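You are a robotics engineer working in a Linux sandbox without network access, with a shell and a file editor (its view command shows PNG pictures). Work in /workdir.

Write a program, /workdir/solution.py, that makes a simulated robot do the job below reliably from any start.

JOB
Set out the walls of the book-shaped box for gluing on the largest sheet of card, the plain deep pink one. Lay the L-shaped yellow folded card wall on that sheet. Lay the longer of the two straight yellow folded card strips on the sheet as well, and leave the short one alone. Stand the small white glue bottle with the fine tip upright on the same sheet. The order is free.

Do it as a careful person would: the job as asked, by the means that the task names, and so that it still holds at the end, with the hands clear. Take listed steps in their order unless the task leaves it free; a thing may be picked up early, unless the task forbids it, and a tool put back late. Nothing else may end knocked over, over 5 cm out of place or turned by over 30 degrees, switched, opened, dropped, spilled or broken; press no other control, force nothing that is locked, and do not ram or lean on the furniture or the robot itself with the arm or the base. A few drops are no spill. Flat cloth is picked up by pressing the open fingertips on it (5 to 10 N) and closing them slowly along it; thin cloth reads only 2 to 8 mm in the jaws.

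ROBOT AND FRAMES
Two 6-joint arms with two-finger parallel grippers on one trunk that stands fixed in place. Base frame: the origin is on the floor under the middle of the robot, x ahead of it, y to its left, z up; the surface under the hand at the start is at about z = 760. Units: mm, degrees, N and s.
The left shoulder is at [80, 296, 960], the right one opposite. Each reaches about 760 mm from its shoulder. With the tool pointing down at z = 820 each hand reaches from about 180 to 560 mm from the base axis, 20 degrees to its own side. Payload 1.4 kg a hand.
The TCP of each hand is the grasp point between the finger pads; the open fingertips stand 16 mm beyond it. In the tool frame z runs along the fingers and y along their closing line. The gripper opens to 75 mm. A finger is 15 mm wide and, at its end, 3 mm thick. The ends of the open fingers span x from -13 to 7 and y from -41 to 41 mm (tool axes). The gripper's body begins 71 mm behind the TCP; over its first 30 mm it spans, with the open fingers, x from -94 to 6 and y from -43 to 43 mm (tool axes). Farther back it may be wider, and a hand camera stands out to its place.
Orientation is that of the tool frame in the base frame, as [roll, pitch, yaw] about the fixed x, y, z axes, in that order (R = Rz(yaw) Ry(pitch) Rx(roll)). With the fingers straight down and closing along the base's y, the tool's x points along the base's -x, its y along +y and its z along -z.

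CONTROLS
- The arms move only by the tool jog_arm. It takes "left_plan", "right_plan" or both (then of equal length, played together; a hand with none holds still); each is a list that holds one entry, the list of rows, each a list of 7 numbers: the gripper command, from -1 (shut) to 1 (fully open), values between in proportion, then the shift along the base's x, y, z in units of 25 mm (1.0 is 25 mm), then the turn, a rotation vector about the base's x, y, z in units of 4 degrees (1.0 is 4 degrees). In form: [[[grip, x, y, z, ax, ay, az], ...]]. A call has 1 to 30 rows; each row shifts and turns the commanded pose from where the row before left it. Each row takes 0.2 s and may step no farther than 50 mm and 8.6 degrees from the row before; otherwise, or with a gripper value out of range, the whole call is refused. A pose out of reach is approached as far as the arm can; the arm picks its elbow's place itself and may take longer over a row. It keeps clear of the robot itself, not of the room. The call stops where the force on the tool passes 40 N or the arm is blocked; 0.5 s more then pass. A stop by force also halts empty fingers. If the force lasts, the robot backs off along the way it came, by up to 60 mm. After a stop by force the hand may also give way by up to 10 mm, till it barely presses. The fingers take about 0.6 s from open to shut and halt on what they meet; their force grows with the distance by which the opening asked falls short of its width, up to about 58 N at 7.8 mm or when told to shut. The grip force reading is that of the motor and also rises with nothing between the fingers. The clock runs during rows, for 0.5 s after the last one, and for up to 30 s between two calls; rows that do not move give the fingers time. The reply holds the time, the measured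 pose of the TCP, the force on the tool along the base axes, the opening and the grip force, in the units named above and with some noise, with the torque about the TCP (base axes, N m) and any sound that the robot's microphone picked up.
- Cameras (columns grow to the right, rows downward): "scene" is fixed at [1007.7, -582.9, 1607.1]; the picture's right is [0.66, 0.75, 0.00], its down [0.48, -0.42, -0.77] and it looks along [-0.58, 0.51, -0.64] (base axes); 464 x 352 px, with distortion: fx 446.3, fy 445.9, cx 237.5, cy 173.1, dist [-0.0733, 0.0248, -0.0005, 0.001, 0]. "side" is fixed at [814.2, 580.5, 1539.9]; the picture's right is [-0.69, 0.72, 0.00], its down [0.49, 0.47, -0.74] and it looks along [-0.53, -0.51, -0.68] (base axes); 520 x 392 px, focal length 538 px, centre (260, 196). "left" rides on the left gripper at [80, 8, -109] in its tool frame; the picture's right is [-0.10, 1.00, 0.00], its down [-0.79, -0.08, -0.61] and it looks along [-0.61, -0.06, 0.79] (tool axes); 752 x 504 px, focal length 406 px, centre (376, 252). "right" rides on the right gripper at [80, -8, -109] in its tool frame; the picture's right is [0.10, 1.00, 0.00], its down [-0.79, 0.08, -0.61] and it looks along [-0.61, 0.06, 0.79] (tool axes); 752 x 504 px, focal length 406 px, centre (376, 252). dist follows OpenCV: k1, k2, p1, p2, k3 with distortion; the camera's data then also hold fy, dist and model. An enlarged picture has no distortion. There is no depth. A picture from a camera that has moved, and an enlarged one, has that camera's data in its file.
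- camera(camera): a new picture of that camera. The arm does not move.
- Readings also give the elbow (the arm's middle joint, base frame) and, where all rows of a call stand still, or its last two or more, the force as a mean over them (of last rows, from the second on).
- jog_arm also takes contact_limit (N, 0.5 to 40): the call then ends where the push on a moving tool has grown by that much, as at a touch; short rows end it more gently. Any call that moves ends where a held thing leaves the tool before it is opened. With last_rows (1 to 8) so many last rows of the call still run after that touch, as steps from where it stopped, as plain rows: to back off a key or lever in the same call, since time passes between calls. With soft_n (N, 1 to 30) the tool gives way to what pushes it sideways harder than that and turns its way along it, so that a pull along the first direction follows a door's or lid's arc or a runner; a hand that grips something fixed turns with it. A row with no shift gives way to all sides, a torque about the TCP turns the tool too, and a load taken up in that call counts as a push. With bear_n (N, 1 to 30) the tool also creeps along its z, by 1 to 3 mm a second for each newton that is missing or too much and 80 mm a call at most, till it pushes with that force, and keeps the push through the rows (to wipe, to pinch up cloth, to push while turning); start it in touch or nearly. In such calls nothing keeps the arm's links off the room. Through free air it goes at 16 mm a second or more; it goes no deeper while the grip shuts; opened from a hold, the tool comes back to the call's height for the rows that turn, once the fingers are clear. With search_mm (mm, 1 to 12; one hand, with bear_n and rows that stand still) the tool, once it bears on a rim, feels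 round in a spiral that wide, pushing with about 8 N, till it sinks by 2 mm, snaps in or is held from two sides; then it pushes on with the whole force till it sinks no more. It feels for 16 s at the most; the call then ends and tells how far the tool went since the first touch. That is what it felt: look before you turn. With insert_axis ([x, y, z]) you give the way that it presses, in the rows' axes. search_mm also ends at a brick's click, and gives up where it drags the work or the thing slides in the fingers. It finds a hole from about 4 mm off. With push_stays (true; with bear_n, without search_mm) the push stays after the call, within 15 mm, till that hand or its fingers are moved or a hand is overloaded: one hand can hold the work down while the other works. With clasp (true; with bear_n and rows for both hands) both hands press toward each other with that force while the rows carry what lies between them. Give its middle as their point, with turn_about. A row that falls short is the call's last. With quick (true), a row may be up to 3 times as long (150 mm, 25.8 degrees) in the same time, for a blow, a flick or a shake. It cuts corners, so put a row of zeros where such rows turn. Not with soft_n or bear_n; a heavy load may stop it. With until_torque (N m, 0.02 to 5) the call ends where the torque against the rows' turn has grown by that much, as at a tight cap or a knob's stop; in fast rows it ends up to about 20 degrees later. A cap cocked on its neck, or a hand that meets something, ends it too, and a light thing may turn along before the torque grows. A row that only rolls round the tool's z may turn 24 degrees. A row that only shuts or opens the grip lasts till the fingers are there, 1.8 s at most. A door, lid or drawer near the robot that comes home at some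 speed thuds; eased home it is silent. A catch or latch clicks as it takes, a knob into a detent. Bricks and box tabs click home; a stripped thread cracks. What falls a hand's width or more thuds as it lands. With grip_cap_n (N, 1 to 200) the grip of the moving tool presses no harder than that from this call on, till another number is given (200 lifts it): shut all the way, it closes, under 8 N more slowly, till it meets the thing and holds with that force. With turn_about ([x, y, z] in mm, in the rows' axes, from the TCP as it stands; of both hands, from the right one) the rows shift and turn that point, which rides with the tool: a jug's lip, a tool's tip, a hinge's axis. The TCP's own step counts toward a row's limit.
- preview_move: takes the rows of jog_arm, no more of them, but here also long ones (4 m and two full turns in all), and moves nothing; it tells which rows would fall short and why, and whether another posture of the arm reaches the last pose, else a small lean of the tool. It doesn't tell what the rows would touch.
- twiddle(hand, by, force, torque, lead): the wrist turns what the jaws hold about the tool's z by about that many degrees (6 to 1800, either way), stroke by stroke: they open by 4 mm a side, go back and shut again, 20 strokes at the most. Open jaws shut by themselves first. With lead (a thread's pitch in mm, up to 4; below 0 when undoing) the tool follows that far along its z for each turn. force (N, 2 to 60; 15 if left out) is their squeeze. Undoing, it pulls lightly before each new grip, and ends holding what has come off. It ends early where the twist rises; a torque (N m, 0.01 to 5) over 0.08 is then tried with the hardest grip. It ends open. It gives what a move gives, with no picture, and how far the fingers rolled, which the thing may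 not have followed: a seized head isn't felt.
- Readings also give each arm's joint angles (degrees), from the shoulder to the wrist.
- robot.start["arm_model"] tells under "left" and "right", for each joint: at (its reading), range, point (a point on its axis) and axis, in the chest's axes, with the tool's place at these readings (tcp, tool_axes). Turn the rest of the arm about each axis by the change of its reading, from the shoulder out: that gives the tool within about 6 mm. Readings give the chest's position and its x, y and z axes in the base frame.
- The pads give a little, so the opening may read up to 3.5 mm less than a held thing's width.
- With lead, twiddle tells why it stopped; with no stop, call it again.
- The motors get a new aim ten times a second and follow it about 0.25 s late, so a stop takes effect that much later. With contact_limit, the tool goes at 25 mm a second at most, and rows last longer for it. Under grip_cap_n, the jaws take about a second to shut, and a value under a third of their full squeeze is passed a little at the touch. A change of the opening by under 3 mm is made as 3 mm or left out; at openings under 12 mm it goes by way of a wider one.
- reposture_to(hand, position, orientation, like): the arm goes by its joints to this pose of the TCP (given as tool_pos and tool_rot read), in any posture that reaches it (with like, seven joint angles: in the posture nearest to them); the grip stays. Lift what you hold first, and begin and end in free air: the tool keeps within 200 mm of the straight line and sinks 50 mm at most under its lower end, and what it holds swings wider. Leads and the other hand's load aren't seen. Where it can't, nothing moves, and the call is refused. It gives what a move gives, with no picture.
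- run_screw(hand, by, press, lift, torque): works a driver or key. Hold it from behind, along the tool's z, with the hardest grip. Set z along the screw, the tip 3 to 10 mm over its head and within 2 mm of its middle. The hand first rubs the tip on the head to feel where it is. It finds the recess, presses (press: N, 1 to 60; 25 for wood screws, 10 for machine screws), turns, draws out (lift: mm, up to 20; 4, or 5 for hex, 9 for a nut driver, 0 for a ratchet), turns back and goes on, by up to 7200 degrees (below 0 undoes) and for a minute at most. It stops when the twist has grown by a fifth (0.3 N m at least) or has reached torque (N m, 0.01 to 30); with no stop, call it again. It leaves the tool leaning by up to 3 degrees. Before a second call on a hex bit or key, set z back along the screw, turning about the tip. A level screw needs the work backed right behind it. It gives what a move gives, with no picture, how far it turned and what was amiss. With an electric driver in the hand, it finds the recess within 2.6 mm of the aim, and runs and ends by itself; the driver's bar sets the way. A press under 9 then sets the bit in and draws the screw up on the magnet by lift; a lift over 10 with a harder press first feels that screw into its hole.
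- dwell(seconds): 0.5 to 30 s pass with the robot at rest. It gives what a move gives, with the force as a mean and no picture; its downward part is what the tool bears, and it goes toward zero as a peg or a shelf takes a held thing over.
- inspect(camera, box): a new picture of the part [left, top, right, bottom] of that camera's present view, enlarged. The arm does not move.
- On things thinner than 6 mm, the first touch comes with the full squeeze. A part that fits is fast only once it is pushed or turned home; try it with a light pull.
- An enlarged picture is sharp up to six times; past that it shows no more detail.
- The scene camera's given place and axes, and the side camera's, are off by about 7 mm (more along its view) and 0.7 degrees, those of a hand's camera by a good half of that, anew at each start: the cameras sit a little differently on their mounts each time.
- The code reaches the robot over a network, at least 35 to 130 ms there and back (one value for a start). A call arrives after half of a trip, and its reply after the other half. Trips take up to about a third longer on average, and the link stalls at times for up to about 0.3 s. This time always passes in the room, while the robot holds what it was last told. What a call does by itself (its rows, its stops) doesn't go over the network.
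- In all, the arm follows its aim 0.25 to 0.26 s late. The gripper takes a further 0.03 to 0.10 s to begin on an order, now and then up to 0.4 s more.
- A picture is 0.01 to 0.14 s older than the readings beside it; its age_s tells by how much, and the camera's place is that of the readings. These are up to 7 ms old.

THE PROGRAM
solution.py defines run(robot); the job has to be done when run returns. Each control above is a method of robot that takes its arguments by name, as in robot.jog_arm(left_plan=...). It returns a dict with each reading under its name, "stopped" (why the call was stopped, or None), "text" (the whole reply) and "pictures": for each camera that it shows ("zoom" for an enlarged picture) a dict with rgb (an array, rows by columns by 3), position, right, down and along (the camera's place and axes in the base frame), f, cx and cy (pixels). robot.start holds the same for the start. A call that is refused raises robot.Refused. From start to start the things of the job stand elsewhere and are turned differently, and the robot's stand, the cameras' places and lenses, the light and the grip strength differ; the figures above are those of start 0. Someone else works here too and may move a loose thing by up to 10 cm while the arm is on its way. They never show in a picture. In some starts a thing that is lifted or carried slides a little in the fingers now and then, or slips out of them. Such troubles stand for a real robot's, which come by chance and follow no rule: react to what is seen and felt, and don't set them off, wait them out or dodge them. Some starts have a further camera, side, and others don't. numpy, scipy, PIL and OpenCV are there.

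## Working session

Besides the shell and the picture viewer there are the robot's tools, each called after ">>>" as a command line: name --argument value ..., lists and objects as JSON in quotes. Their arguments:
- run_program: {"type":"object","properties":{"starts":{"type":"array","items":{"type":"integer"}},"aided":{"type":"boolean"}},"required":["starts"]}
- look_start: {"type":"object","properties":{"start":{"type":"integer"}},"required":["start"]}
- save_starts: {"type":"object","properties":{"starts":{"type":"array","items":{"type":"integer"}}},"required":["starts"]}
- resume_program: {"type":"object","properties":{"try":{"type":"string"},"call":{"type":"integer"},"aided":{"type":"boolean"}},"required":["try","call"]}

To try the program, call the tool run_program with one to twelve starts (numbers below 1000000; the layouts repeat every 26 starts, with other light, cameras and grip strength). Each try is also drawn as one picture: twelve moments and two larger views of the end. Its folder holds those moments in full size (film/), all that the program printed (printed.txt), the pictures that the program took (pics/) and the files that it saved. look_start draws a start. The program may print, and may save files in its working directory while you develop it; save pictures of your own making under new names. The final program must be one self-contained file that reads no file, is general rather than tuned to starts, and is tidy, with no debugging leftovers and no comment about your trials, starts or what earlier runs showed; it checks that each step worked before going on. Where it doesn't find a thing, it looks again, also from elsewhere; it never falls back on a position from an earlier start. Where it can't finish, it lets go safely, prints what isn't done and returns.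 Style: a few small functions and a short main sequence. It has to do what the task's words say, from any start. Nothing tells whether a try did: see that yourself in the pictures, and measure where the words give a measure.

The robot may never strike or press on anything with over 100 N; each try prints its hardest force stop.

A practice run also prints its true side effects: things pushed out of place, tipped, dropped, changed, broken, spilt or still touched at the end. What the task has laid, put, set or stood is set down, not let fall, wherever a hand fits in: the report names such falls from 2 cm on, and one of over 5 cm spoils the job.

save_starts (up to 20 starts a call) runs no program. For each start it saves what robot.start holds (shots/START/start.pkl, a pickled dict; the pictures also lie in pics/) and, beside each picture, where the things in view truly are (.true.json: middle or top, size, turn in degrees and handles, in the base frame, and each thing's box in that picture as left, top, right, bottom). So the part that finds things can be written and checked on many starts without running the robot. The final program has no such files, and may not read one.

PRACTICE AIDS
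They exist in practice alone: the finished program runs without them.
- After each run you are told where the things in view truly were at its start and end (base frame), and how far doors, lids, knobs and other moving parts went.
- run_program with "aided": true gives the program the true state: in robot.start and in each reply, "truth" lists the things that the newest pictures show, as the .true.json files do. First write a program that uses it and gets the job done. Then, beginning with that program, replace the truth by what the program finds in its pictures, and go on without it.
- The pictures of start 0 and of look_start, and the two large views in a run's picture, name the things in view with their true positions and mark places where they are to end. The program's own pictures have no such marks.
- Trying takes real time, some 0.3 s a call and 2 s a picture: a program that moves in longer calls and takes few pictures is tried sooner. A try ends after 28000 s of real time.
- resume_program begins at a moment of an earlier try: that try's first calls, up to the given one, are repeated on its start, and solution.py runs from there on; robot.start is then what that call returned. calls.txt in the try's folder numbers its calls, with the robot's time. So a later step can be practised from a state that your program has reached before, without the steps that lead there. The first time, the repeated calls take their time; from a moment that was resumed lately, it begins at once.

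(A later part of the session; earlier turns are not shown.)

```bash
cd /workdir; cat src/3_view.py src/4_find.py
```

```text
# ---------------------------------------------------------------- pictures

class View:
    """A picture, the pose of its camera, and what the robot itself hides in it."""

    def __init__(self, camera, picture, arm=None):
        self.camera, self.f = camera, picture["f"]
        self.tool = arm and arm.reading()
        self.joints = arm and arm.kin.solve(*self.tool)[1:3]
        self.centre = np.array([picture["cx"], picture["cy"]])
        self.given = np.array(picture["position"]), np.array([picture[k] for k in ("right", "down", "along")]).T
        self.eye, self.axes = self.given
        self.rgb = np.ascontiguousarray(picture["rgb"])
        if "dist" in picture:
            lens = np.array([[self.f, 0, picture["cx"]], [0, picture.get("fy", self.f), picture["cy"]], [0, 0, 1]])
            self.rgb = cv2.undistort(self.rgb, lens, np.array(picture["dist"], float))
        self.size = np.array(self.rgb.shape[1::-1])
        self.open = np.ones(self.rgb.shape[:2], np.uint8)
        self.smooth = cv2.GaussianBlur(self.rgb.astype(np.float32), (0, 0), 1.2)
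        r, g, b = cv2.split(self.smooth)
        self.hue = np.degrees(np.arctan2(np.sqrt(3) * (g - b), 2 * r - g - b))
        self.value = self.smooth.max(-1)
        self.saturation = (self.value - self.smooth.min(-1)) / (self.value + 3)

    def aim(self, mount, offsets=None):
        """Corrects the camera's pose for its seat on the mount and for the joint offsets."""
        eye, axes = self.given
        self.eye, self.axes = eye + axes @ mount[:3], axes @ turn(mount[3:])
        if self.joints:
            self.eye, self.axes = bent(self.eye, self.axes, *self.joints, offsets)

    def project(self, points):
        local = (points - self.eye) @ self.axes
        return self.centre + self.f * local[..., :2] / np.maximum(local[..., 2:], 5.0)

    def ground(self, pixels, z=TABLE):
        """Where the rays through pixels meet the level z."""
        flat = (pixels - self.centre) / self.f
        rays = flat @ self.axes[:, :2].T + self.axes[:, 2]
        return self.eye + rays * ((z - self.eye[2]) / np.minimum(rays[..., 2:], -0.02))

    def hide(self, points, margin):
        """Marks the outline of a convex piece of the robot as hidden."""
        ahead = points[(points - self.eye) @ self.axes[:, 2] > 20]
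        if len(ahead) > 2:
            hull = cv2.convexHull(self.project(ahead).clip(-5000, 5000).astype(np.int32))
            cv2.fillConvexPoly(self.open, hull, 0)
            cv2.polylines(self.open, [hull], True, 0, margin)


def hand_pieces(width):
    """Convex pieces of the gripper in the tool frame."""
    inner = width / 2
    finger = np.vstack([box((-13, 6), (inner, inner + 3), [FINGERTIP]), box([6], [inner + 18], [-45]),
                        box((-94, 6), (inner, inner + 22), [-64])])
    return [finger, finger * (1, -1, 1), box((-94, 6), (-60, 60), (-62, -100))]


def arm_pieces(arm):
    """Convex pieces round the links of an arm, in the base frame."""
    place, axes = arm.true_frame()
    _, shoulder, elbow, fore, wrist, _ = arm.kin.solve(place, axes)[1]
    ball = np.vstack([np.eye(3), -np.eye(3), box((-1, 1), (-1, 1), (-1, 1)) / np.sqrt(3)])
    palm, lens = place + axes @ (-44, 0, -100), place + axes @ (84, 0, -114)
    links = [(shoulder - 80 * UP, shoulder, 60), (shoulder, elbow, 55), (elbow, fore, 70), (fore, wrist, 85),
             (wrist, palm, 45), (palm, lens, 25)]
    return [np.vstack([a + radius * ball, b + radius * ball]) for a, b, radius in links]


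PLATFORM = box((-100, 185), (-435, 435), (800, 880))


class Rig:
    """The robot with its latest readings and its calibration."""

    def __init__(self, robot):
        self.robot, self.reply = robot, robot.start
        self.arms = {side: Arm(self, side) for side in ("right", "left")}
        self.mounts = {camera: np.zeros(6) for camera in robot.start["pictures"]}
        self.first = {camera: self.view(camera, picture) for camera, picture in robot.start["pictures"].items()}
        self.fixed = [camera for camera in self.first if camera not in self.arms]

    def view(self, camera, picture):
        own = self.arms.get(camera)
        view = View(camera, picture, own)
        self.aim(view)
        view.hide(PLATFORM, 1)
        for arm in self.arms.values():
            place, axes = arm.true_frame()
            for piece in hand_pieces(arm.width):
                view.hide(place + piece @ axes.T, 8 if self.mounts[camera].any() or not own else 36)
            for piece in [] if arm is own else arm_pieces(arm):
                view.hide(piece, 1)
        return view

    def aim(self, view):
        view.aim(self.mounts[view.camera], self.arms[view.camera].offsets if view.joints else None)

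    def look(self, camera):
        return self.view(camera, self.robot.camera(camera=camera)["pictures"][camera])

    def zoom(self, camera, points):
        """An enlarged picture of a fixed camera that takes in these points, if it can see any."""
        whole = self.first[camera]
        self.aim(whole)
        pixels = whole.project(points)
        low, high = pixels.min(0).clip(0, whole.size), pixels.max(0).clip(0, whole.size)
        if (high - low).min() < 25:
            return None
        reply = self.robot.inspect(camera=camera, box=[int(v) for v in (*low, *high)])
        return self.view(camera, reply["pictures"]["zoom"])


def vantage(arm, point, swing, pitch, distance):
    """A hand pose from which the hand's camera sees a point above the fingertips, or None."""
    bearing = np.degrees(np.arctan2(*(point - arm.kin.base)[1::-1]))
    options = []
    for lean, back, aside in product(np.arange(-5.0, 41, 5), (1.0, 0.85, 0.7), (1.0, 0.6, 0.3, 0.0)):
        hand = np.array([0, 0, 0, bearing + swing * aside, lean])
        hand[:3] = point - frame(hand)[1] @ ((80, 0, -109) + distance * back * np.array([-0.42, 0, 0.91]))
        if hand[2] > TRAVEL_Z - 15 and arm.kin.room(hand) > 3 and self_clearance(hand) > 15:
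            options.append((abs(lean - pitch) + 60 * (1 - back) + 30 * (1 - aside), list(hand)))
    return np.array(min(options)[1]) if options else None


def travel(rig, arm, hand):
    """Brings a hand to a pose high above the things, with the other arm out of the way."""
    for other in rig.arms.values():
        if other is not arm:
            other.park()
    arm.rise(TRAVEL_Z)
    arm.move(hand, 36.0)


def look_from(rig, arm, hand):
    arm.opening = OPEN
    travel(rig, arm, hand)
    return rig.look(arm.side)


# ---------------------------------------------------------------- the sheet and the calibration

def sheet_mask(view):
    """The largest deep pink patch on the desk."""
    pink = (view.hue > -45) & (view.hue < 12) & (view.saturation > 0.2) & (view.value > 25) & (view.open > 0)
    nearby = cv2.dilate(view.saturation * pink, np.ones((7, 7)))
    pink = cv2.morphologyEx((pink & (view.saturation > 0.55 * nearby)).astype(np.uint8), cv2.MORPH_OPEN, np.ones((5, 5)))
    count, labels, stats, middles = cv2.connectedComponentsWithStats(pink)
    spots = view.ground(middles[1:], SHEET_Z)
    areas = stats[1:, cv2.CC_STAT_AREA] * (np.hypot(spots[:, 0], spots[:, 1]) < 900)
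    if count < 2 or areas.max() < 400:
        return np.zeros_like(pink)
    main = np.argmax(areas)
    same = (areas > 0.08 * areas[main]) & (np.linalg.norm(spots - spots[main], axis=1) < 230)
    same &= np.array([view.saturation[labels == i + 1].mean() if same[i] else 0 for i in range(count - 1)]) \
        > 0.7 * view.saturation[labels == main + 1].mean()
    return np.isin(labels, np.flatnonzero(same) + 1).astype(np.uint8)


def sheet_edge(view):
    """Pixels on the sheet's outline, leaving out where the robot or the picture's rim cuts it."""
    outline = cv2.morphologyEx(sheet_mask(view), cv2.MORPH_GRADIENT, np.ones((3, 3)))
    free = cv2.erode(view.open, np.ones((9, 9)), borderValue=0)
    pixels = np.argwhere(outline & free)[:, ::-1].astype(float)
    return pixels[np.random.default_rng(0).permutation(len(pixels))[:250]]


def beyond_edge(points, sheet):
    return (np.abs(relative(points, sheet)[..., :2]) - SHEET_HALF).max(-1)


def fit_sheet(views, guesses=()):
    """The sheet's pose from its outline in the pictures, or None; things may hide parts of it."""
    points = np.vstack([view.ground(sheet_edge(view), SHEET_Z) for view in views])
    if len(points) < 100:
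        return None

    def fitted(pose, loss, scale):
        return least_squares(lambda pose: beyond_edge(points, pose), pose, loss=loss, f_scale=scale).x

    def support(pose):
        beyond = beyond_edge(points, pose)
        return np.exp(-np.abs(beyond) / 3).mean() - 0.3 * np.mean(beyond > 6)

    middle, size, yaw = cv2.minAreaRect(points[:, :2].astype(np.float32))
    rough = [[*placed((SHEET_HALF - np.roll(size, quarter) / 2) * corner, (*middle, yaw + 90 * quarter)), yaw + 90 * quarter]
             for quarter, corner in product((0, 1), product((-1, 1), repeat=2))]
    guesses = [*guesses, *rough, *(fitted(pose, "cauchy", 8) for pose in rough)]
    best = max((fitted(pose, "arctan", 3) for pose in guesses), key=support)
    return np.array([*best[:2], wrap(best[2], 180)]) if support(best) > 0.08 else None


def fingertips(views):
    """Pixels of the two open fingertips: the tops of what stays dark in all of a hand's pictures."""
    light = np.median([view.value for view in views], axis=0) / 2 + np.max([view.value for view in views], axis=0) / 2
    tips = []
    for left in (215, 435):
        patch = light[165:255, left:left + 100]
        dark = patch < (np.percentile(patch, 3) + np.median(patch)) / 2
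        _, labels = cv2.connectedComponents(dark.astype(np.uint8))
        rows, columns = np.nonzero((labels == labels[-1, np.argmin(patch[-1])]) & dark)
        if len(rows) < 200:
            return None
        tips.append((left + columns[rows <= rows.min() + 2].mean(), 165 + rows.min()))
    return np.array(tips)


def adjust(rig, views, sheet):
    """Fits the arms' offsets, the cameras' seats and the sheet's pose to the sheet's outline."""
    cameras, arms = list(rig.mounts), list(rig.arms.values())
    edges = [sheet_edge(view) for view in views]
    seen = {side: fingertips([view for view in views if view.camera == side] + [rig.first[side]]) for side in rig.arms}
    spread = [[25, 25, 3]] + [[0.7, 0.7, 0.7, 3, 3, 3, 6, 6, 5]] * len(arms)
    spread += [[3, 3, 4, 0.35, 0.35, 0.35] if camera in rig.arms else [5, 5, 9, 0.6, 0.6, 0.6] for camera in cameras]
    spread = np.concatenate(spread)

    def edge_errors(scaled):
        shift, offsets, mounts = np.split(scaled * spread, [3, 3 + 9 * len(arms)])
        for arm, values in zip(arms, offsets.reshape(-1, 9)):
            arm.calibrate(values[:6], values[6:])
        rig.mounts = dict(zip(cameras, mounts.reshape(-1, 6)))
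        for view in views:
            rig.aim(view)
        return [beyond_edge(view.ground(edge, SHEET_Z), sheet + shift) for view, edge in zip(views, edges)]

    def misfit(scaled, softness):
        errors = np.concatenate(edge_errors(scaled))
        errors = [np.sign(errors) * softness * np.sqrt(np.log1p((errors / softness) ** 2)) / 5]
        for side, pixels in seen.items():
            if pixels is not None:
                view = rig.first[side]
                rig.aim(view)
                place, axes = rig.arms[side].true_frame(view.tool)
                tips = view.project(place + box([3.5], (-39, 39), [FINGERTIP]) @ axes.T)
                errors.append(np.tanh((tips - pixels).ravel() / 30) * 20)
        return np.concatenate([*errors, scaled])

    scaled = np.zeros(len(spread))
    for softness in (20, 5, 2):
        scaled = least_squares(misfit, scaled, args=(softness,), max_nfev=15).x
    off = [np.median(np.abs(errors)) for errors in edge_errors(scaled) if len(errors)]
    return sheet + (scaled * spread)[:3], np.array(off)


def sheet_corners(sheet, rim):
    return placed(box(*[(-half - rim, half + rim) for half in SHEET_HALF], [SHEET_Z]), sheet)


def rough_sheet(rig):
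    """The sheet's pose as the cameras give it before they are calibrated."""
    for arm in rig.arms.values():
        arm.park()
    sheet = fit_sheet([rig.look(camera) for camera in rig.fixed])
    for point in LOOKOUTS[::-1]:
        view = look_at(rig, point, 0) if sheet is None else None
        sheet = fit_sheet([view]) if view else sheet
    if sheet is None:
        raise Trouble("the pink sheet is not to be seen")
    return sheet


def calibrate(rig):
    """Lets all cameras look at the sheet, the hands' from several sides, and makes them agree."""
    for _ in range(3):
        sheet = rough_sheet(rig)
        views = [rig.zoom(camera, sheet_corners(sheet, 40)) for camera in rig.fixed]
        for arm in rig.arms.values():
            for swing, pitch, distance in ((45, 5, 370), (0, 30, 330), (-30, 15, 350), (15, 0, 280)):
                hand = vantage(arm, np.array([*sheet[:2], SHEET_Z]), swing * arm.outward, pitch, distance)
                if hand is not None:
                    views.append(look_from(rig, arm, hand))
        sheet, misfits = adjust(rig, list(filter(None, views)), sheet)
        if misfits.max() < 3:
            break
    return sheet


# ---------------------------------------------------------------- finding the things

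CELL = 1.5
DESK_X, DESK_Y = np.arange(140.0, 900.0, CELL), np.arange(-560.0, 760.0, CELL)
DESK = np.stack(np.broadcast_arrays(DESK_X, DESK_Y[:, None], TABLE), -1).astype(np.float32)
COARSE = 3
OUT_OF_REACH = np.hypot(DESK_X[::COARSE] - 80, np.abs(DESK_Y[::COARSE, None]) - 296) > 660
LOOKOUTS = [(330, 50), (330, -270), (330, 370), (620, 50), (620, -270), (620, 370)]

Scene = namedtuple("Scene", "sheet things maps")


def ramp(value, low, high):
    return np.clip((value - low) / (high - low), 0, 1)


def disc(diameter):
    cells = int(diameter / CELL) | 1
    return cv2.getStructuringElement(cv2.MORPH_ELLIPSE, (cells, cells))


def broad(mask, width):
    """The parts of a mask that are at least this wide, and a narrow rim round them."""
    core = cv2.distanceTransform(np.uint8(mask), cv2.DIST_L2, 5) * CELL > width / 2
    return cv2.distanceTransform(np.uint8(~core), cv2.DIST_L2, 5) * CELL < width / 2 + 5


def background(values, seen, window):
    """The median of a tint round each cell."""
    values = np.where(seen, values, np.median(values[seen]) if seen.any() else 0)
    small = cv2.medianBlur(np.uint8(255 * ramp(values[::4, ::4], -1, 1.55)), int(window / CELL / 4) | 1)
    return cv2.resize(np.float32(small), values.shape[::-1]) / 100 - 1


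def colour_evidence(colour, seen, beyond):
    """How much each cell looks like the yellow card and like the white bottle, from -1 to 1.

    Light and shade move the wood along one curve of redness over yellowness; the card is greener
    than that curve, and the bottle is paler than the wood or the sheet round it.
    """
    logs = np.log(cv2.GaussianBlur(colour, (0, 0), 0.7) + 1)
    tint = logs[..., :2] - logs[..., 1:]
    red, yellow = cv2.split(tint)
    depth = 1 - np.exp(-yellow)
    green = 0.62 * depth - 0.33 * depth**2 - red
    wood = seen & (beyond > 25) & (yellow > 0.12) & (yellow < 0.9) & (red > 0.03) & (red < 0.35)
    green -= np.median(green[wood]) if wood.any() else 0
    card = ramp(green, 0.012, 0.04) * ramp(yellow, 0.2, 0.3)
    card_on_sheet = np.maximum(ramp(yellow, 0.2, 0.32), ramp(green, -0.03, 0.02) * ramp(yellow, 0.08, 0.18))
    card = np.where(beyond < 12, card_on_sheet, card * ~broad((card > 0.3) | ~seen, 95))

    foreign = (beyond > 0) & ((yellow < 0.08) | (np.abs(green) > 0.035) & (yellow < 0.25) | (red > 0.4))
    unclear = broad(foreign | ~seen, 40) | (np.abs(beyond - 10) < 14)
    behind = np.stack([background(channel, ~unclear & (beyond > 0), 75) for channel in (red, yellow)], -1)
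    strength = np.linalg.norm(behind, axis=-1)
    pale = ramp(np.linalg.norm(tint, axis=-1) - 0.3 * strength, 0.36, 0.22)
    white = pale * ramp((tint * behind).sum(-1) / np.maximum(strength, 0.1) ** 2, 0.85, 0.5)
    white = np.where(unclear, pale - 1, 2 * white - 1)
    if (seen & (beyond < -4)).any():
        white_on_sheet = ramp(red / max(np.percentile(red[seen & (beyond < -4)], 75), 0.3), 0.7, 0.45)
        white = np.where(beyond < -4, 2 * white_on_sheet - 1, white)
    white *= (card < 0.3) | (white > 0) & (beyond > 12)
    seen = seen & (colour.max(-1) > 14)
    card = np.maximum(2 * card - 1, ramp(yellow, 0.7, 1.2) - 1)
    return {"card": np.float32(card * seen), "white": np.float32(white * seen)}


class Map:
    """The pictures from one place, cast on the desk, as evidence for the things' colours."""

    def __init__(self, views, sheet, weight=1.0):
        self.eye, self.weight = views[0].eye, weight
        colour, seen = np.ones(DESK.shape, np.float32), np.zeros(DESK.shape[:2], bool)
        for view in views:
            pixels = view.project(DESK).astype(np.float32)
            inside = cv2.remap(view.open, pixels, None, cv2.INTER_NEAREST) > 0
            colour[inside] = cv2.remap(view.smooth, pixels, None, cv2.INTER_LINEAR, None, cv2.BORDER_REPLICATE)[inside]
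            seen |= inside
        seen &= np.linalg.norm(DESK[..., :2] - self.eye[:2], axis=-1) < 2.8 * (self.eye[2] - TABLE)
        self.evidence = colour_evidence(colour, seen, beyond_edge(DESK, sheet))

    def cells(self, points):
        """Where points, with z above the desk, show on the map."""
        scale = (self.eye[2] - TABLE) / np.maximum(self.eye[2] - TABLE - points[..., 2:], 30)
        return (self.eye[:2] + (points[..., :2] - self.eye[:2]) * scale - DESK[0, 0, :2]) / CELL

    def level(self, colour, z):
        """A coarse map of the evidence for points at a height above the desk."""
        origin, step = self.cells(np.array([[*DESK[0, 0, :2], z], [*DESK[COARSE, COARSE, :2], z]]))
        matrix = np.column_stack([np.diag(step - origin), origin])
        smooth = cv2.GaussianBlur(np.maximum(self.evidence[colour], self.evidence[colour] / 2), (0, 0), 2)
        return cv2.warpAffine(smooth, matrix, DESK[::COARSE, ::COARSE].shape[1::-1], flags=cv2.WARP_INVERSE_MAP | cv2.INTER_LINEAR)

    def outline(self, thing):
        """A window of the map round a thing, the thing's silhouette in it, and the silhouette's area."""
        hulls = [cv2.convexHull(self.cells(placed(part, thing.pose)).astype(np.float32))[:, 0] for part in thing.shape.parts]
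        low, high = np.vstack(hulls).min(0).astype(int) - 10, np.vstack(hulls).max(0).astype(int) + 10
        low = low.clip(0, np.array(DESK.shape[1::-1]) - 2)
        high = high.clip(low + 1, DESK.shape[1::-1])
        mask = np.zeros((high - low)[::-1], np.uint8)
        for count, hull in enumerate(hulls):
            cv2.fillConvexPoly(mask, np.int32(16 * (hull - low)), 1 if count < thing.shape.shaded else 2, shift=4)
        area = max(np.count_nonzero(mask), max(map(cv2.contourArea, hulls)))
        return np.s_[low[1]:high[1], low[0]:high[0]], mask, area

    def match(self, thing):
        """The evidence for a thing (1 at best), and how much of the thing the map can tell about."""
        window, mask, area = self.outline(thing)
        evidence = self.evidence[thing.shape.colour][window]
        inside = np.where(mask > 1, evidence, np.maximum(evidence, 0))[mask > 0]
        ring = evidence[(cv2.dilate(mask, disc(16)) > 0) & (mask == 0)]
        score = np.maximum(inside, inside / 2).sum() - 1.2 * np.maximum(ring, 0).sum()
        return score / area, np.abs(inside).sum() / area

    def without(self, things, colour):
        """The map for one colour, with what the things of that colour cover left open."""
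        rest = copy(self)
        rest.evidence = {colour: self.evidence[colour].copy()}
        for thing in things:
            if thing.shape.colour == colour:
                window, mask, _ = self.outline(thing)
                rest.evidence[colour][window][cv2.dilate(mask, disc(6)) > 0] = -0.1
        return rest


def match(maps, thing):
    return np.average([chart.match(thing) for chart in maps], axis=0, weights=[chart.weight for chart in maps])


def likely_poses(maps, shape, count):
    """The best few poses from a search over the whole desk."""
    points = [(x, y, z) for x, y, height, _ in shape.posts for z in range(6, min(int(height), 55), 12)]
    points = np.unique(points, axis=0)
    levels = {z: np.pad(sum(chart.level(shape.colour, z) for chart in maps), 32) for z in set(points[:, 2])}
    rows, columns = DESK[::COARSE, ::COARSE].shape[:2]
    yaws = np.arange(0, 1 if is_round(shape) else 360 / len(shape.turns), 7.5)
    scores = np.zeros((len(yaws), rows, columns), np.float32)
    for score, yaw in zip(scores, yaws):
        for x, y, z in placed(points, (0, 0, yaw)):
            column, row = (32 + round(v / CELL / COARSE) for v in (x, y))
            score += levels[z][row:row + rows, column:column + columns]
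    scores[:, OUT_OF_REACH] = -np.inf
    poses = []
    for _ in range(count):
        k, row, column = np.unravel_index(np.argmax(scores), scores.shape)
        poses.append(np.array([DESK_X[column * COARSE], DESK_Y[row * COARSE], yaws[k]]))
        similar = np.abs(wrap(yaws - yaws[k], 360 / len(shape.turns))) < 25
        scores[similar, max(row - 8, 0):row + 9, max(column - 8, 0):column + 9] = -np.inf
    return poses


def refined(maps, thing, steps=(6, 3, 1.5, 0.75)):
    """The pose nearby that matches the maps best."""
    directions = np.array([(1, 0, 0), (0, 1, 0), (0, 0, 0.7), (1, 0, 0.7), (1, 0, -0.7), (0, 1, 0.7), (0, 1, -0.7)])
    directions = directions[:2] if is_round(thing.shape) else directions
    best = match(maps, thing)[0]
    for step in steps:
        for _ in range(4):
            before = best
            for direction in np.vstack([directions, -directions]):
                trial = thing._replace(pose=thing.pose + placed(step * direction, (0, 0, thing.pose[2])))
                score = match(maps, trial)[0]
                if score > best:
                    best, thing = score, trial
            if best == before:
                break
    return thing


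def confidence(maps, thing):
    """The share of the evidence that speaks for a thing; it stays low while little of it is seen."""
    scores, told = np.array([chart.match(thing) for chart in maps]).T
    return scores.sum() / (told.sum() + 0.6)


def best_fit(maps, shapes):
    """The best match for a thing that has one of these shapes, most likely the first: (confidence, thing)."""
    fits = []
    for shape in shapes:
        rough = [refined(maps, Thing(shape, pose), (6, 3)) for pose in likely_poses(maps, shape, 5)]
        thing = refined(maps, max(rough, key=lambda thing: confidence(maps, thing)), (1.5, 0.75))
        fits.append((confidence(maps, thing) - 0.04 * (shape is not shapes[0]), thing))
    return max(fits, key=first)


def is_sure(maps, thing):
    """Whether a thing is seen from two places, and not gainsaid from others."""
    places = sum(chart.match(thing)[0] > 0.2 for chart in maps)
    return confidence(maps, thing) > 0.28 and places >= (1 if thing.shape is SHORT_STRIP else 2)


def find(maps):
    """The things that are sure, and guesses for the rest; the best match claims its evidence first.

    The short strip is sought too, so that it is neither taken for the long one nor touched.
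    """
    sure, doubtful = [], []
    for colour in ("card", "white"):
        kinds, rest = [shapes for shapes in [*WAYS_TO_LIE, [SHORT_STRIP]] if shapes[0].colour == colour], maps
        while kinds:
            fits = [best_fit(rest, shapes) for shapes in kinds]
            best = np.argmax([score for score, _ in fits])
            thing = fits[best][1]
            if is_sure(rest, thing):
                sure.append(thing)
            elif thing.shape is not SHORT_STRIP:
                doubtful.append(thing)
            rest = [chart.without([thing], colour) for chart in rest]
            del kinds[best]
    return sure, doubtful


def look_at(rig, point, swing):
    """A picture of a point on the desk from the nearer hand that can get one, or None."""
    for arm in sorted(rig.arms.values(), key=lambda arm: -arm.outward * point[1]):
        hand = vantage(arm, np.array([*point[:2], TABLE]), swing * arm.outward, 8, 330)
        if hand is not None:
            return look_from(rig, arm, hand)
    return None


def survey(rig, sheet, suspect):
    """Finds the sheet and the things: from the fixed cameras, then from the hands till all are sure.

    A suspect point, where something went wrong, is looked at from close by in any case.
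    """
    for arm in rig.arms.values():
        arm.park()
    tiles = [box((x - 165, x + 165), (y - 180, y + 180), (TABLE, TABLE + 60)) for x, y in LOOKOUTS]
    views = [list(filter(None, (rig.zoom(camera, tile) for tile in tiles))) for camera in rig.fixed]
    seen = fit_sheet(sum(views, []), [sheet])
    sheet = sheet if seen is None else seen
    if suspect is not None:
        views += [[view] for view in [look_at(rig, suspect, 0)] if view]
    maps = [Map(group, sheet) for group in views]
    lookouts, visited = list(LOOKOUTS), []
    for swing in (0, 30, -25) * 5:
        things, doubtful = find(maps)
        hints = [guess.pose[:2] for guess in doubtful if max(chart.match(guess)[0] for chart in maps) > 0.1]
        hints = [point for point in hints if sum(np.hypot(*(point - old)) < 50 for old in visited) < 3]
        if not doubtful or not hints + lookouts:
            break
        visited.append(hints[0] if hints else lookouts.pop(0))
        view = look_at(rig, visited[-1], swing)
        if view:
            maps.append(Map([view], sheet))
    return Scene(sheet, things, maps)
```

```bash
cd /workdir; cat src/5_plan.py src/6_act.py src/7_main.py; cat trouble.py t_a.py shadow.py truth.py
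```

```text
# ---------------------------------------------------------------- planning

Move = namedtuple("Move", "arm thing grasp pitch spot")


def hand_balls(width):
    """Balls (x, y, z, radius) in the tool frame that fill the fingers, the body and the camera."""
    finger = np.array([(2, 3, 11, 5), (-8, 3, 11, 5), (1, 4, -3, 6), (-13, 4, -3, 6), (0, 7, -20, 8), (-22, 6, -20, 8),
                       (-2, 10, -42, 11), (-38, 8, -42, 11), (-2, 12, -62, 12), (-62, 8, -58, 10), (-88, 8, -68, 10)], float)
    finger[:, 1] += width / 2
    body = [(-8, 0, -85, 14), (-44, 0, -95, 24), (-84, 0, -85, 14), (-44, 0, -150, 40), (40, 0, -114, 9), (84, 0, -114, 21)]
    return np.vstack([body, finger, finger * (1, -1, 1, 1)])


def hand_in_room(hand, width):
    place, axes = frame(hand)
    balls = hand_balls(width)
    return place[..., None, :] + balls[:, :3] @ np.swapaxes(axes, -1, -2), balls[:, 3]


def self_clearance(hand):
    """Gap between the hand and the robot's platform, or between the hand's body and the desk."""
    middles, radii = hand_in_room(hand, OPEN)
    outside = np.abs(middles - PLATFORM.mean(0)) - np.ptp(PLATFORM, axis=0) / 2
    platform = np.linalg.norm(np.maximum(outside, 0), axis=-1) - radii
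    return np.minimum(platform.min(-1), (middles[..., :6, 2] - radii[:6]).min(-1) - TABLE)


def gap(middles, radii, filled):
    """Least distance between balls and upright posts; sets of either broadcast."""
    middles, filled = middles[..., :, None, :].astype(np.float32), filled[..., None, :, :].astype(np.float32)
    across = np.hypot(middles[..., 0] - filled[..., 0], middles[..., 1] - filled[..., 1]) - filled[..., 3]
    above = middles[..., 2] - TABLE - filled[..., 2]
    distance = np.hypot(np.maximum(across, 0), np.maximum(above, 0)) + np.minimum(np.maximum(across, above), 0)
    return (distance - radii[:, None].astype(np.float32)).min((-1, -2))


def posts_of(things):
    far_away = np.array([[-5000.0, 0, 0, 0]])
    return np.vstack([far_away] + [placed(thing.shape.posts, thing.pose) for thing in things])


def underside(shape, poses, height):
    """Balls along the bottom of a thing that is held at this height."""
    middles = placed(shape.posts[:, :3], poses[..., None, :])
    middles[..., 2] = TABLE + height + shape.posts[:, 3]
    return middles, shape.posts[:, 3]


def grasp_pose(grasp, pitch, pose):
    """The hand's pose for a grasp on a thing that lies on the desk."""
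    tips = FINGERTIP * np.cos(np.radians(pitch)) + 5 * np.sin(np.radians(pitch))
    x, y, z = np.moveaxis(placed(grasp[..., :3], pose), -1, 0)
    return np.stack(np.broadcast_arrays(x, y, TABLE + z + tips, grasp[..., 3] + pose[..., 2], pitch), -1)


def release_pose(move):
    """The hand's pose for setting the thing down on its spot."""
    higher, pitched = move.thing.shape.release
    return grasp_pose(move.grasp, move.pitch, move.spot) + (0, 0, SHEET_Z - TABLE + higher, 0, pitched)


def raised(hand, height):
    return hand + np.array([0, 0, height, 0, 0])


def backed_off(hand, distance=95.0):
    """The pose farther back along the fingers, from where the camera sees the grasp."""
    return np.concatenate([hand[..., :3] - distance * frame(hand)[1][..., 2], hand[..., 3:]], -1)


def rim_margin(shape, poses, sheet):
    """How far inside the sheet's edges a thing lies; below zero it hangs over."""
    corners = placed(np.vstack(shape.parts), poses[..., None, :])
    return -beyond_edge(corners, sheet).max(-1)


def risk(margin, scale):
    """A cost that is 1 at no margin and fades with it."""
    return np.exp(-np.maximum(margin / scale, 0)) - 2 * np.minimum(margin / scale, 0)


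def reach_cost(arm, hand, height):
    room = np.minimum(arm.kin.room(hand), arm.kin.room(raised(hand, height)))
    return np.where(room > 0, 0.6 * risk(room, 10), np.inf)


def pick_options(arms, thing, obstacles):
    """Grasps that an arm can reach without touching anything: (cost, move without a spot)."""
    shape, options = thing.shape, []
    grasps = np.array([(*placed(g[:3], (0, 0, yaw)), g[3] + yaw) for g in shape.grasps for yaw in shape.turns])
    hands = grasp_pose(grasps[:, None], shape.pitches, thing.pose)
    middles, radii = hand_in_room(hands, shape.opening)
    clear = np.min([gap(middles, radii, obstacles), gap(middles[..., :6, :], radii[:6], posts_of([thing])) + 5,
                    gap(*hand_in_room(backed_off(hands), OPEN), obstacles),
                    self_clearance(hands) - 5, self_clearance(backed_off(hands)) - 5], axis=0)
    off_centre = np.linalg.norm(grasps[:, :2] - shape.posts[:, :2].mean(0), axis=1)[:, None]
    cost = 3 * risk(clear, 5) + (off_centre / 100) ** 2 + (shape.pitches / 60) ** 2
    for arm in arms:
        total = cost + reach_cost(arm, hands, 100) + np.where(arm.kin.room(backed_off(hands)) > 0, 0, np.inf)
        options += [(total[g, p], Move(arm, thing, grasps[g], shape.pitches[p], None)) for g, p in np.argwhere(total < 12)]
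    return sorted(options, key=first)[:160]


def sheet_spots(shape, sheet):
    """Poses on the sheet, with the cost of their nearness to its edges."""
    step, swing = (16, 30) if is_round(shape) else (10, 15)
    poses = placed(box(range(-80, 81, step), range(-128, 129, 16), range(0, 360, swing)), sheet) + (0, 0, sheet[2])
    margin = rim_margin(shape, poses, sheet)
    return poses[margin > -12], 3 * risk(margin[margin > -12], 8)


def best_moves(arms, thing, others, spots, cost):
    """The cheapest ways to move one thing, each to a different one of the spots: (costs, moves)."""
    obstacles, found = posts_of(others), {}
    cost = cost + 3 * risk(gap(*underside(thing.shape, spots, 0), obstacles), 7)
    spots, cost = spots[cost < 14], cost[cost < 14]
    options = pick_options(arms, thing, obstacles)
    table = np.array([base + reach_cost(move.arm, release_pose(move._replace(spot=spots)), 70) for base, move in options])
    cost = cost + table.min(0, initial=np.inf)
    for s in np.argsort(cost)[:np.isfinite(cost).sum()]:
        move = options[np.argmin(table[:, s])][1]._replace(spot=spots[s])
        place = tuple(spots[s, :2 if is_round(thing.shape) else 3].round())
        if len(found) < 200 and place not in found and move.arm.kin.room(raised(way(move, 9)[0], 30)).min() > -6:
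            found[place] = cost[s], move
    if not found:
        return np.zeros(0), []
    cost, moves = zip(*found.values())
    hands = np.array([release_pose(move) for move in moves])
    clear = np.minimum(gap(*hand_in_room(hands, thing.shape.opening), obstacles), self_clearance(hands))
    return cost + 3 * risk(clear, 7) + lift_cost(swept(moves), others), moves


def way(move, count):
    """Poses of the hand and of the thing along the way to the spot."""
    start = grasp_pose(move.grasp, move.pitch, move.thing.pose)
    hands = move.arm.kin.path(start, release_pose(move), np.linspace(0, 1, count))
    poses = np.column_stack([hands[:, :2], hands[:, 3] - move.grasp[3]])
    poses[:, :2] = placed(-move.grasp[:2], poses)
    return hands, poses


def swept(moves):
    """For each move, some points that the thing passes over."""
    points = moves[0].thing.shape.posts[::-2, :2]
    return np.float32([placed(points, way(move, 14)[1][:, None]).reshape(-1, 2) for move in moves])


def lift_cost(points, things):
    """The cost of lifting a thing over others: the higher it is carried, the worse a slip would be."""
    tall = np.float32([post for thing in things for post in placed(thing.shape.posts[::2], thing.pose) if post[2] > 30])
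    tall = tall.reshape(-1, 4)
    near = np.hypot(points[..., :1] - tall[:, 0], points[..., 1:] - tall[:, 1]) < 42
    return ((near * (tall[:, 2] - 15)).max((1, 2), initial=0) / 45) ** 2


def crowding(earlier, later):
    """The cost of each pair of moves for how near the later one comes to the thing set down before."""
    shape, spots = later[0].thing.shape, np.array([move.spot for move in later])
    hands = hand_in_room(np.array([release_pose(move) for move in later]), shape.opening)
    bottom, points, costs = underside(shape, spots, 0), swept(later), []
    for move in earlier:
        standing = [Thing(move.thing.shape, move.spot)]
        gaps = gap(*bottom, posts_of(standing)), gap(*hands, posts_of(standing))
        costs.append(3 * risk(np.array(gaps), 7).sum(0) + lift_cost(points, standing))
    return np.array(costs)


def plan_in_order(arms, todo, done, sheet):
    """The cheapest set of moves for these things in this order: (cost, moves)."""
    lists = [best_moves(arms, thing, done + todo[i + 1:], *sheet_spots(thing.shape, sheet))
             for i, thing in enumerate(todo)]
    if not all(moves for _, moves in lists):
        return np.inf, []
    total = sum(np.ix_(*[costs.astype(np.float32) for costs, _ in lists]))
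    for a, b in combinations(range(len(todo)), 2):
        total += np.expand_dims(crowding(lists[a][1], lists[b][1]), [i for i in range(len(todo)) if i not in (a, b)])
    best = np.unravel_index(np.argmin(total), total.shape)
    return total[best], [moves[i] for i, (_, moves) in zip(best, lists)]


def carry_height(move, obstacles):
    """The lowest height at which the thing and the hand pass everything on the way."""
    hands, poses = way(move, 25)
    for height in (18, 26, 34, 42, 50, 60, 70, 85, 100):
        clear = np.minimum(gap(*underside(move.thing.shape, poses, height), obstacles),
                           gap(*hand_in_room(raised(hands, height), 30), obstacles))
        if clear.min() > 10:
            break
    return height


def plan(arms, todo, done, sheet):
    """Moves for all things still to be set out, so that each leaves room for the later ones."""
    best = np.inf, []
    for order in permutations(todo):
        best = min(best, plan_in_order(arms, list(order), done, sheet), key=first)
        if best[0] < 0.7 * len(todo):
            break
    return best


def righting(arms, bottle, others):
    """A move that stands a fallen bottle up on the desk, else one that lays it so that this can be done."""
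    spots, obstacles = box(range(270, 361, 30), range(-180, 181, 45), range(0, 360, 15)), posts_of(others)
    costs, moves = best_moves(arms, Thing(RISING_BOTTLE, bottle.pose), others, spots, 0)
    if not moves or costs.min() > 6:
        onward = np.array([[min(map(first, pick_options(arms, Thing(RISING_BOTTLE, spot + (0, 0, error)), obstacles)),
                                default=np.inf) for error in (-8, 8)] for spot in spots])
        costs, moves = best_moves(arms, bottle, others, spots, onward.max(1))
    return moves[np.argmin(costs)] if moves else None


def next_move(arms, todo, scene):
    """The first move of a plan for as many of the things as can be set out."""
    fallen = [thing for thing in todo if thing.shape is FALLEN_BOTTLE]
    move = righting(arms, fallen[0], apart(scene.things, fallen)) if fallen else None
    if move:
        return move
    for count in range(len(todo), 0, -1):
        for some in combinations(apart(todo, fallen), count):
            moves = plan(arms, some, apart(scene.things, some), scene.sheet)[1]
            if moves:
                return moves[0]
    raise Trouble("no way to go on is found")


# ---------------------------------------------------------------- moving a thing

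def close_look(rig, scene, move):
    """The thing's pose as the hand sees it from just above; all things must still be where they were."""
    close = Map([rig.look(move.arm.side)], scene.sheet, 3.0 * len(scene.maps))
    everything = np.vstack([placed(np.vstack(thing.shape.parts), thing.pose) + TABLE * UP for thing in scene.things])
    everything = np.vstack([everything, sheet_corners(scene.sheet, 30)])
    fresh = [Map([view], scene.sheet) for view in (rig.zoom(camera, everything) for camera in rig.fixed) if view]
    for thing in scene.things:
        maps = [chart.without(apart(scene.things, [thing]), thing.shape.colour) for chart in [close, *fresh, *scene.maps]]
        seen = refined(maps, thing, (3, 1.5, 0.75))
        scores, known = np.array([chart.match(seen) for chart in maps[:1 + len(fresh)]]).T
        wanted = thing.shape.name == move.thing.shape.name
        gone = scores.sum() < -0.15 or wanted and scores[0] < 0.1 * known[0] - 0.02
        if gone or np.linalg.norm((seen.pose - thing.pose)[:2]) > 20:
            raise Trouble(f"the {thing.shape.name} is no longer where it was seen")
        if wanted:
            target = move.thing._replace(pose=seen.pose)
    return target


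def pick(rig, scene, move):
    """Takes hold of the thing; gives the move with the thing's pose as seen from close by."""
    arm, shape = move.arm, move.thing.shape
    above = backed_off(grasp_pose(move.grasp, move.pitch, move.thing.pose))
    arm.opening = OPEN
    travel(rig, arm, raised(above, max(TRAVEL_Z - above[2], 0)))
    arm.reach(above, tolerance=4)
    move = move._replace(thing=close_look(rig, scene, move))
    hand = grasp_pose(move.grasp, move.pitch, move.thing.pose)
    arm.grip(shape.opening)
    arm.reach(raised(hand, 40), 20.0, 2.5)
    arm.reach(hand, 10.0)
    arm.grip(0, grip_cap_n=shape.squeeze)
    arm.jog([[0] * 6] * 4)
    return move


def check_hold(move):
    least, most = move.thing.shape.held
    if not least < move.arm.width < most:
        raise Trouble(f"the {move.thing.shape.name} is not in the fingers as it should be")


def lower(arm, z):
    """Sinks straight down, without the sideways corrections that would drag the sheet."""
    for _ in range(3):
        hand = arm.hand()
        if hand[2] > z + 2:
            arm.move(np.array([*hand[:2], z + 0.5, *hand[3:]]), 6.0)


def put(move, obstacles):
    """Carries the thing as low as the obstacles allow and lowers it on to its spot."""
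    arm, height, target = move.arm, carry_height(move, obstacles), release_pose(move)
    steps = [(raised(arm.hand(), height), 10.0, 4), (raised(target, height), 18.0, 4), (raised(target, 9), 8.0, 2)]
    for hand, step, tolerance in steps:
        check_hold(move)
        arm.reach(hand, step, tolerance)
    lower(arm, target[2])


def let_go(move):
    """Lowers what may still be held to the desk, opens slowly and draws the hand up."""
    arm, shape = move.arm, move.thing.shape
    if arm.opening == 0:
        with suppress(Trouble):
            check_hold(move)
            lower(arm, release_pose(move)[2] + 3)
        arm.grip(shape.opening, 8)
    with suppress(Trouble):
        arm.move(raised(arm.hand(), 25), 10.0)
    arm.rise(TRAVEL_Z, 20.0)


def transfer(rig, scene, move):
    obstacles = posts_of(apart(scene.things, [move.thing]))
    try:
        put(pick(rig, scene, move), obstacles)
    finally:
        let_go(move)


# ---------------------------------------------------------------- the job

def is_set_out(thing, sheet):
    """Whether a thing is on the sheet, as near as the cameras can tell; the bottle has to stand."""
    overhang = 2 if thing.shape is BOTTLE else 10
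    return thing.shape is not FALLEN_BOTTLE and rim_margin(thing.shape, thing.pose, sheet) > -overhang


def run(robot):
    rig, scene, suspect, done = Rig(robot), None, None, []
    for rounds_left in range(ROUNDS, -1, -1):
        try:
            scene = survey(rig, scene.sheet if scene else calibrate(rig), suspect)
            wanted = [thing for thing in scene.things if thing.shape is not SHORT_STRIP]
            done = [thing for thing in wanted if is_set_out(thing, scene.sheet)]
            if len(done) == len(WAYS_TO_LIE) or not rounds_left:
                break
            move = next_move(list(rig.arms.values()), apart(wanted, done)[::-1], scene)
            suspect = move.thing.pose
            transfer(rig, scene, move)
            suspect = None
        except (Trouble, robot.Refused) as trouble:
            print(f"Looking again: {trouble}.")
    for arm in rig.arms.values():
        with suppress(Trouble, robot.Refused):
            arm.park()
    left = {shapes[0].name for shapes in WAYS_TO_LIE} - {thing.shape.name for thing in done}
    print(f"Not seen to be on the sheet: {', '.join(sorted(left))}." if left else "All three things are on the sheet.")


# practice only: staged troubles
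STAGE = {}
def stage(rig):
    if not STAGE:
        rng = STAGE['rng'] = np.random.default_rng(int(abs(sum(rig.robot.start['left_contact_force']) * 1e4 + rig.robot.start['left_tool_pos'][0] * 10)))
        STAGE['moved'] = rng.choice(MOVED); STAGE['slip'] = rng.choice(SLIP); note('STAGE moved', STAGE['moved'], 'slip', STAGE['slip'])
    return STAGE['rng']
_pick, _put = pick, put
def pick(rig, scene, move):
    rng = stage(rig); k = KEY[move.thing.shape.name[0]]
    if STAGE['moved'] == k:
        STAGE['moved'] = None; others = apart(scene.things, [move.thing]); thing = move.thing
        spots = np.array([thing.pose + unit(rng.uniform(0, 360)) * rng.uniform(25, 100) + (0, 0, rng.uniform(-25, 25)) for _ in range(300)])
        cost = rng.uniform(0, 3, 300) + 20 * (placed(np.vstack(thing.shape.parts), spots[:, None])[..., 0].min(1) < 195)
        if k == 'bottle': cost += 6 * ~((spots[:, 0] > scene.sheet[0] - 112) & (beyond_edge(spots, scene.sheet) > 16))
        costs, moves = best_moves(list(rig.arms.values()), thing, others, spots, cost); m = moves[np.argmin(costs)]
        _put(_pick(rig, scene, m), posts_of(others)); _let(m); m.arm.park(); note('  STAGED move', k, thing.pose, m.spot)
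    return _pick(rig, scene, move)
def put(move, obstacles):
    k = KEY[move.thing.shape.name[0]]; rng = STAGE['rng']; arm = move.arm
    if STAGE['slip'] != k: return _put(move, obstacles)
    STAGE['slip'] = None; h = max(carry_height(move, obstacles), 30); arm.reach(raised(arm.hand(), h), 10.0, 4)
    f = rng.uniform(0.1, 1.0); mid = arm.kin.path(arm.hand(), raised(release_pose(move), h), np.array([f]))[0]
    arm.move(mid, 18.0)
    if k == 'bottle':
        mid = mid + (0, 0, 0, 0, 32 if mid[4] < 15 else -32); arm.move(mid, 18.0)
    arm.rig.reply = arm.rig.robot.jog_arm(**{arm.side + '_plan': [[[0.6, 0, 0, 0, 0, 0, 0]] * 4]}); note('  STAGED slip', k, mid)
    raise Trouble('staged slip')
MOVED, SLIP = ['bottle'], ['bottle']


import pickle, time, traceback, sys
np.set_printoptions(precision=1, suppress=True, linewidth=200)
class Spy:
    def __init__(s, robot):
        s.robot, s.start, s.truth, s.Refused = robot, robot.start, {}, robot.Refused
        s.note(robot.start)
    def note(s, r):
        for t in r.get('truth', []):
            if t['name'] != 'yellow fold': s.truth[t['name']] = t
    def __getattr__(s, name):
        def call(**kw):
            r = getattr(s.robot, name)(**kw); s.note(r); return r
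        return call
LOG = []; TAG = ['calib']; NOTES = []; STATE = {}
def note(*a): NOTES.append(' '.join(str(x) for x in a))
_view = Rig.view
def logged(self, camera, picture):
    v = _view(self, camera, picture)
    small = dict(picture); small['rgb'] = cv2.imencode('.png', picture['rgb'])[1]
    LOG.append(dict(camera=camera, picture=small, eye=v.eye, axes=v.axes, open=np.packbits(v.open), tag=TAG[0], truth=dict(self.robot.truth), joints=v.joints, reading=v.tool, width=self.arms[camera].width if v.joints else None, sheet=STATE.get('sheet')))
    return v
Rig.view = logged
KEY = {'L': 'wall', 'l': 'strip', 'g': 'bottle', 's': 'short'}
def error(rig, thing, sheet):
    T = true_things(rig.robot.truth.values()); k = KEY[thing.shape.name[0]]
    if k not in T or 'sheet' not in T: return f'{k} {thing.pose.round()}'
    true = T['sheet'].copy(); true[2] = sheet[2] + wrap(true[2] - sheet[2], 180)
    d = thing.pose - np.array([*placed(relative(T[k].pose[:2], true), sheet), T[k].pose[2]])
    d[2] = 0 if k == 'bottle' else wrap(d[2], 180 if k == 'strip' else 360)
    return f"{k}{'*' if thing.shape is LEANING_STRIP or thing.shape is FALLEN_BOTTLE else ''} {d.round()}"
_adjust = adjust
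def adjust(rig, views, sheet):
    sheet, off = _adjust(rig, views, sheet); note('calib', sheet, off, [a.offsets for a in rig.arms.values()]); return sheet, off
_survey = survey
def survey(rig, sheet, suspect=None):
    STATE['n'] = STATE.get('n', -1) + 1; TAG[0] = f"survey{STATE['n']}"; STATE['sheet'] = sheet; STATE['rig'] = rig
    scene = _survey(rig, sheet, suspect); STATE['sheet'] = scene.sheet
    note(TAG[0], 't%.0f' % rig.reply['time'], len(scene.maps), 'maps', scene.sheet, *[error(rig, t, scene.sheet) + ' m%.0f' % rim_margin(t.shape, t.pose, scene.sheet) for t in scene.things])
    return scene
_transfer = transfer
def transfer(rig, scene, move):
    TAG[0] = f"move{STATE['n']} {KEY[move.thing.shape.name[0]]}"; note(TAG[0], move.arm.side, move.grasp, move.pitch, move.spot)
    try: _transfer(rig, scene, move)
    except Trouble as t: note('  TROUBLE', t, 't%.0f' % rig.reply['time']); raise
_close = close_look
def close_look(rig, scene, move):
    t = _close(rig, scene, move); note('  close', (t.pose - move.thing.pose).round(1), error(rig, t, scene.sheet)); return t
_check = check_hold
def check_hold(move):
    STATE.setdefault('w', []).append(move.arm.width); _check(move)
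_let = let_go
def let_go(move):
    rig = STATE['rig']; note('  let go', STATE.pop('w', []), move.arm.width, (move.arm.hand() - release_pose(move))[:3], rig.reply[move.arm.side + '_contact_force'])
    if move.arm.opening == 0: rig.look(move.arm.side)
    _let(move)
_run = run
def run(robot):
    try: _run(Spy(robot))
    finally:
        pickle.dump(LOG, open('log.pkl', 'wb')); open('notes.txt', 'w').write('\n'.join(NOTES) + '\n')

def true_things(truth):
    T = {t['name']: t for t in truth}
    out = {}
    if 'fine-tip glue bottle' in T:
        t = T['fine-tip glue bottle']; out['bottle'] = Thing(BOTTLE, np.array([*t['centre'][:2], 0.]))
    if 'long folded card strip' in T:
        t = T['long folded card strip']; flat = t['tilt'] > 70
        out['strip'] = Thing(STRIP if flat else LEANING_STRIP, np.array([*placed(np.array([-6., -3.]), (*t['centre'][:2], t['yaw'])), t['yaw'] + (0 if flat else 180)]))
    if 'folded card corner' in T:
        t = T['folded card corner']; out['wall'] = Thing(WALL, np.array([*t['centre'][:2], t['yaw']]))
    if 'sheet of card' in T:
        t = T['sheet of card']; out['sheet'] = np.array([*t['centre'][:2], t['yaw']])
    return out
```

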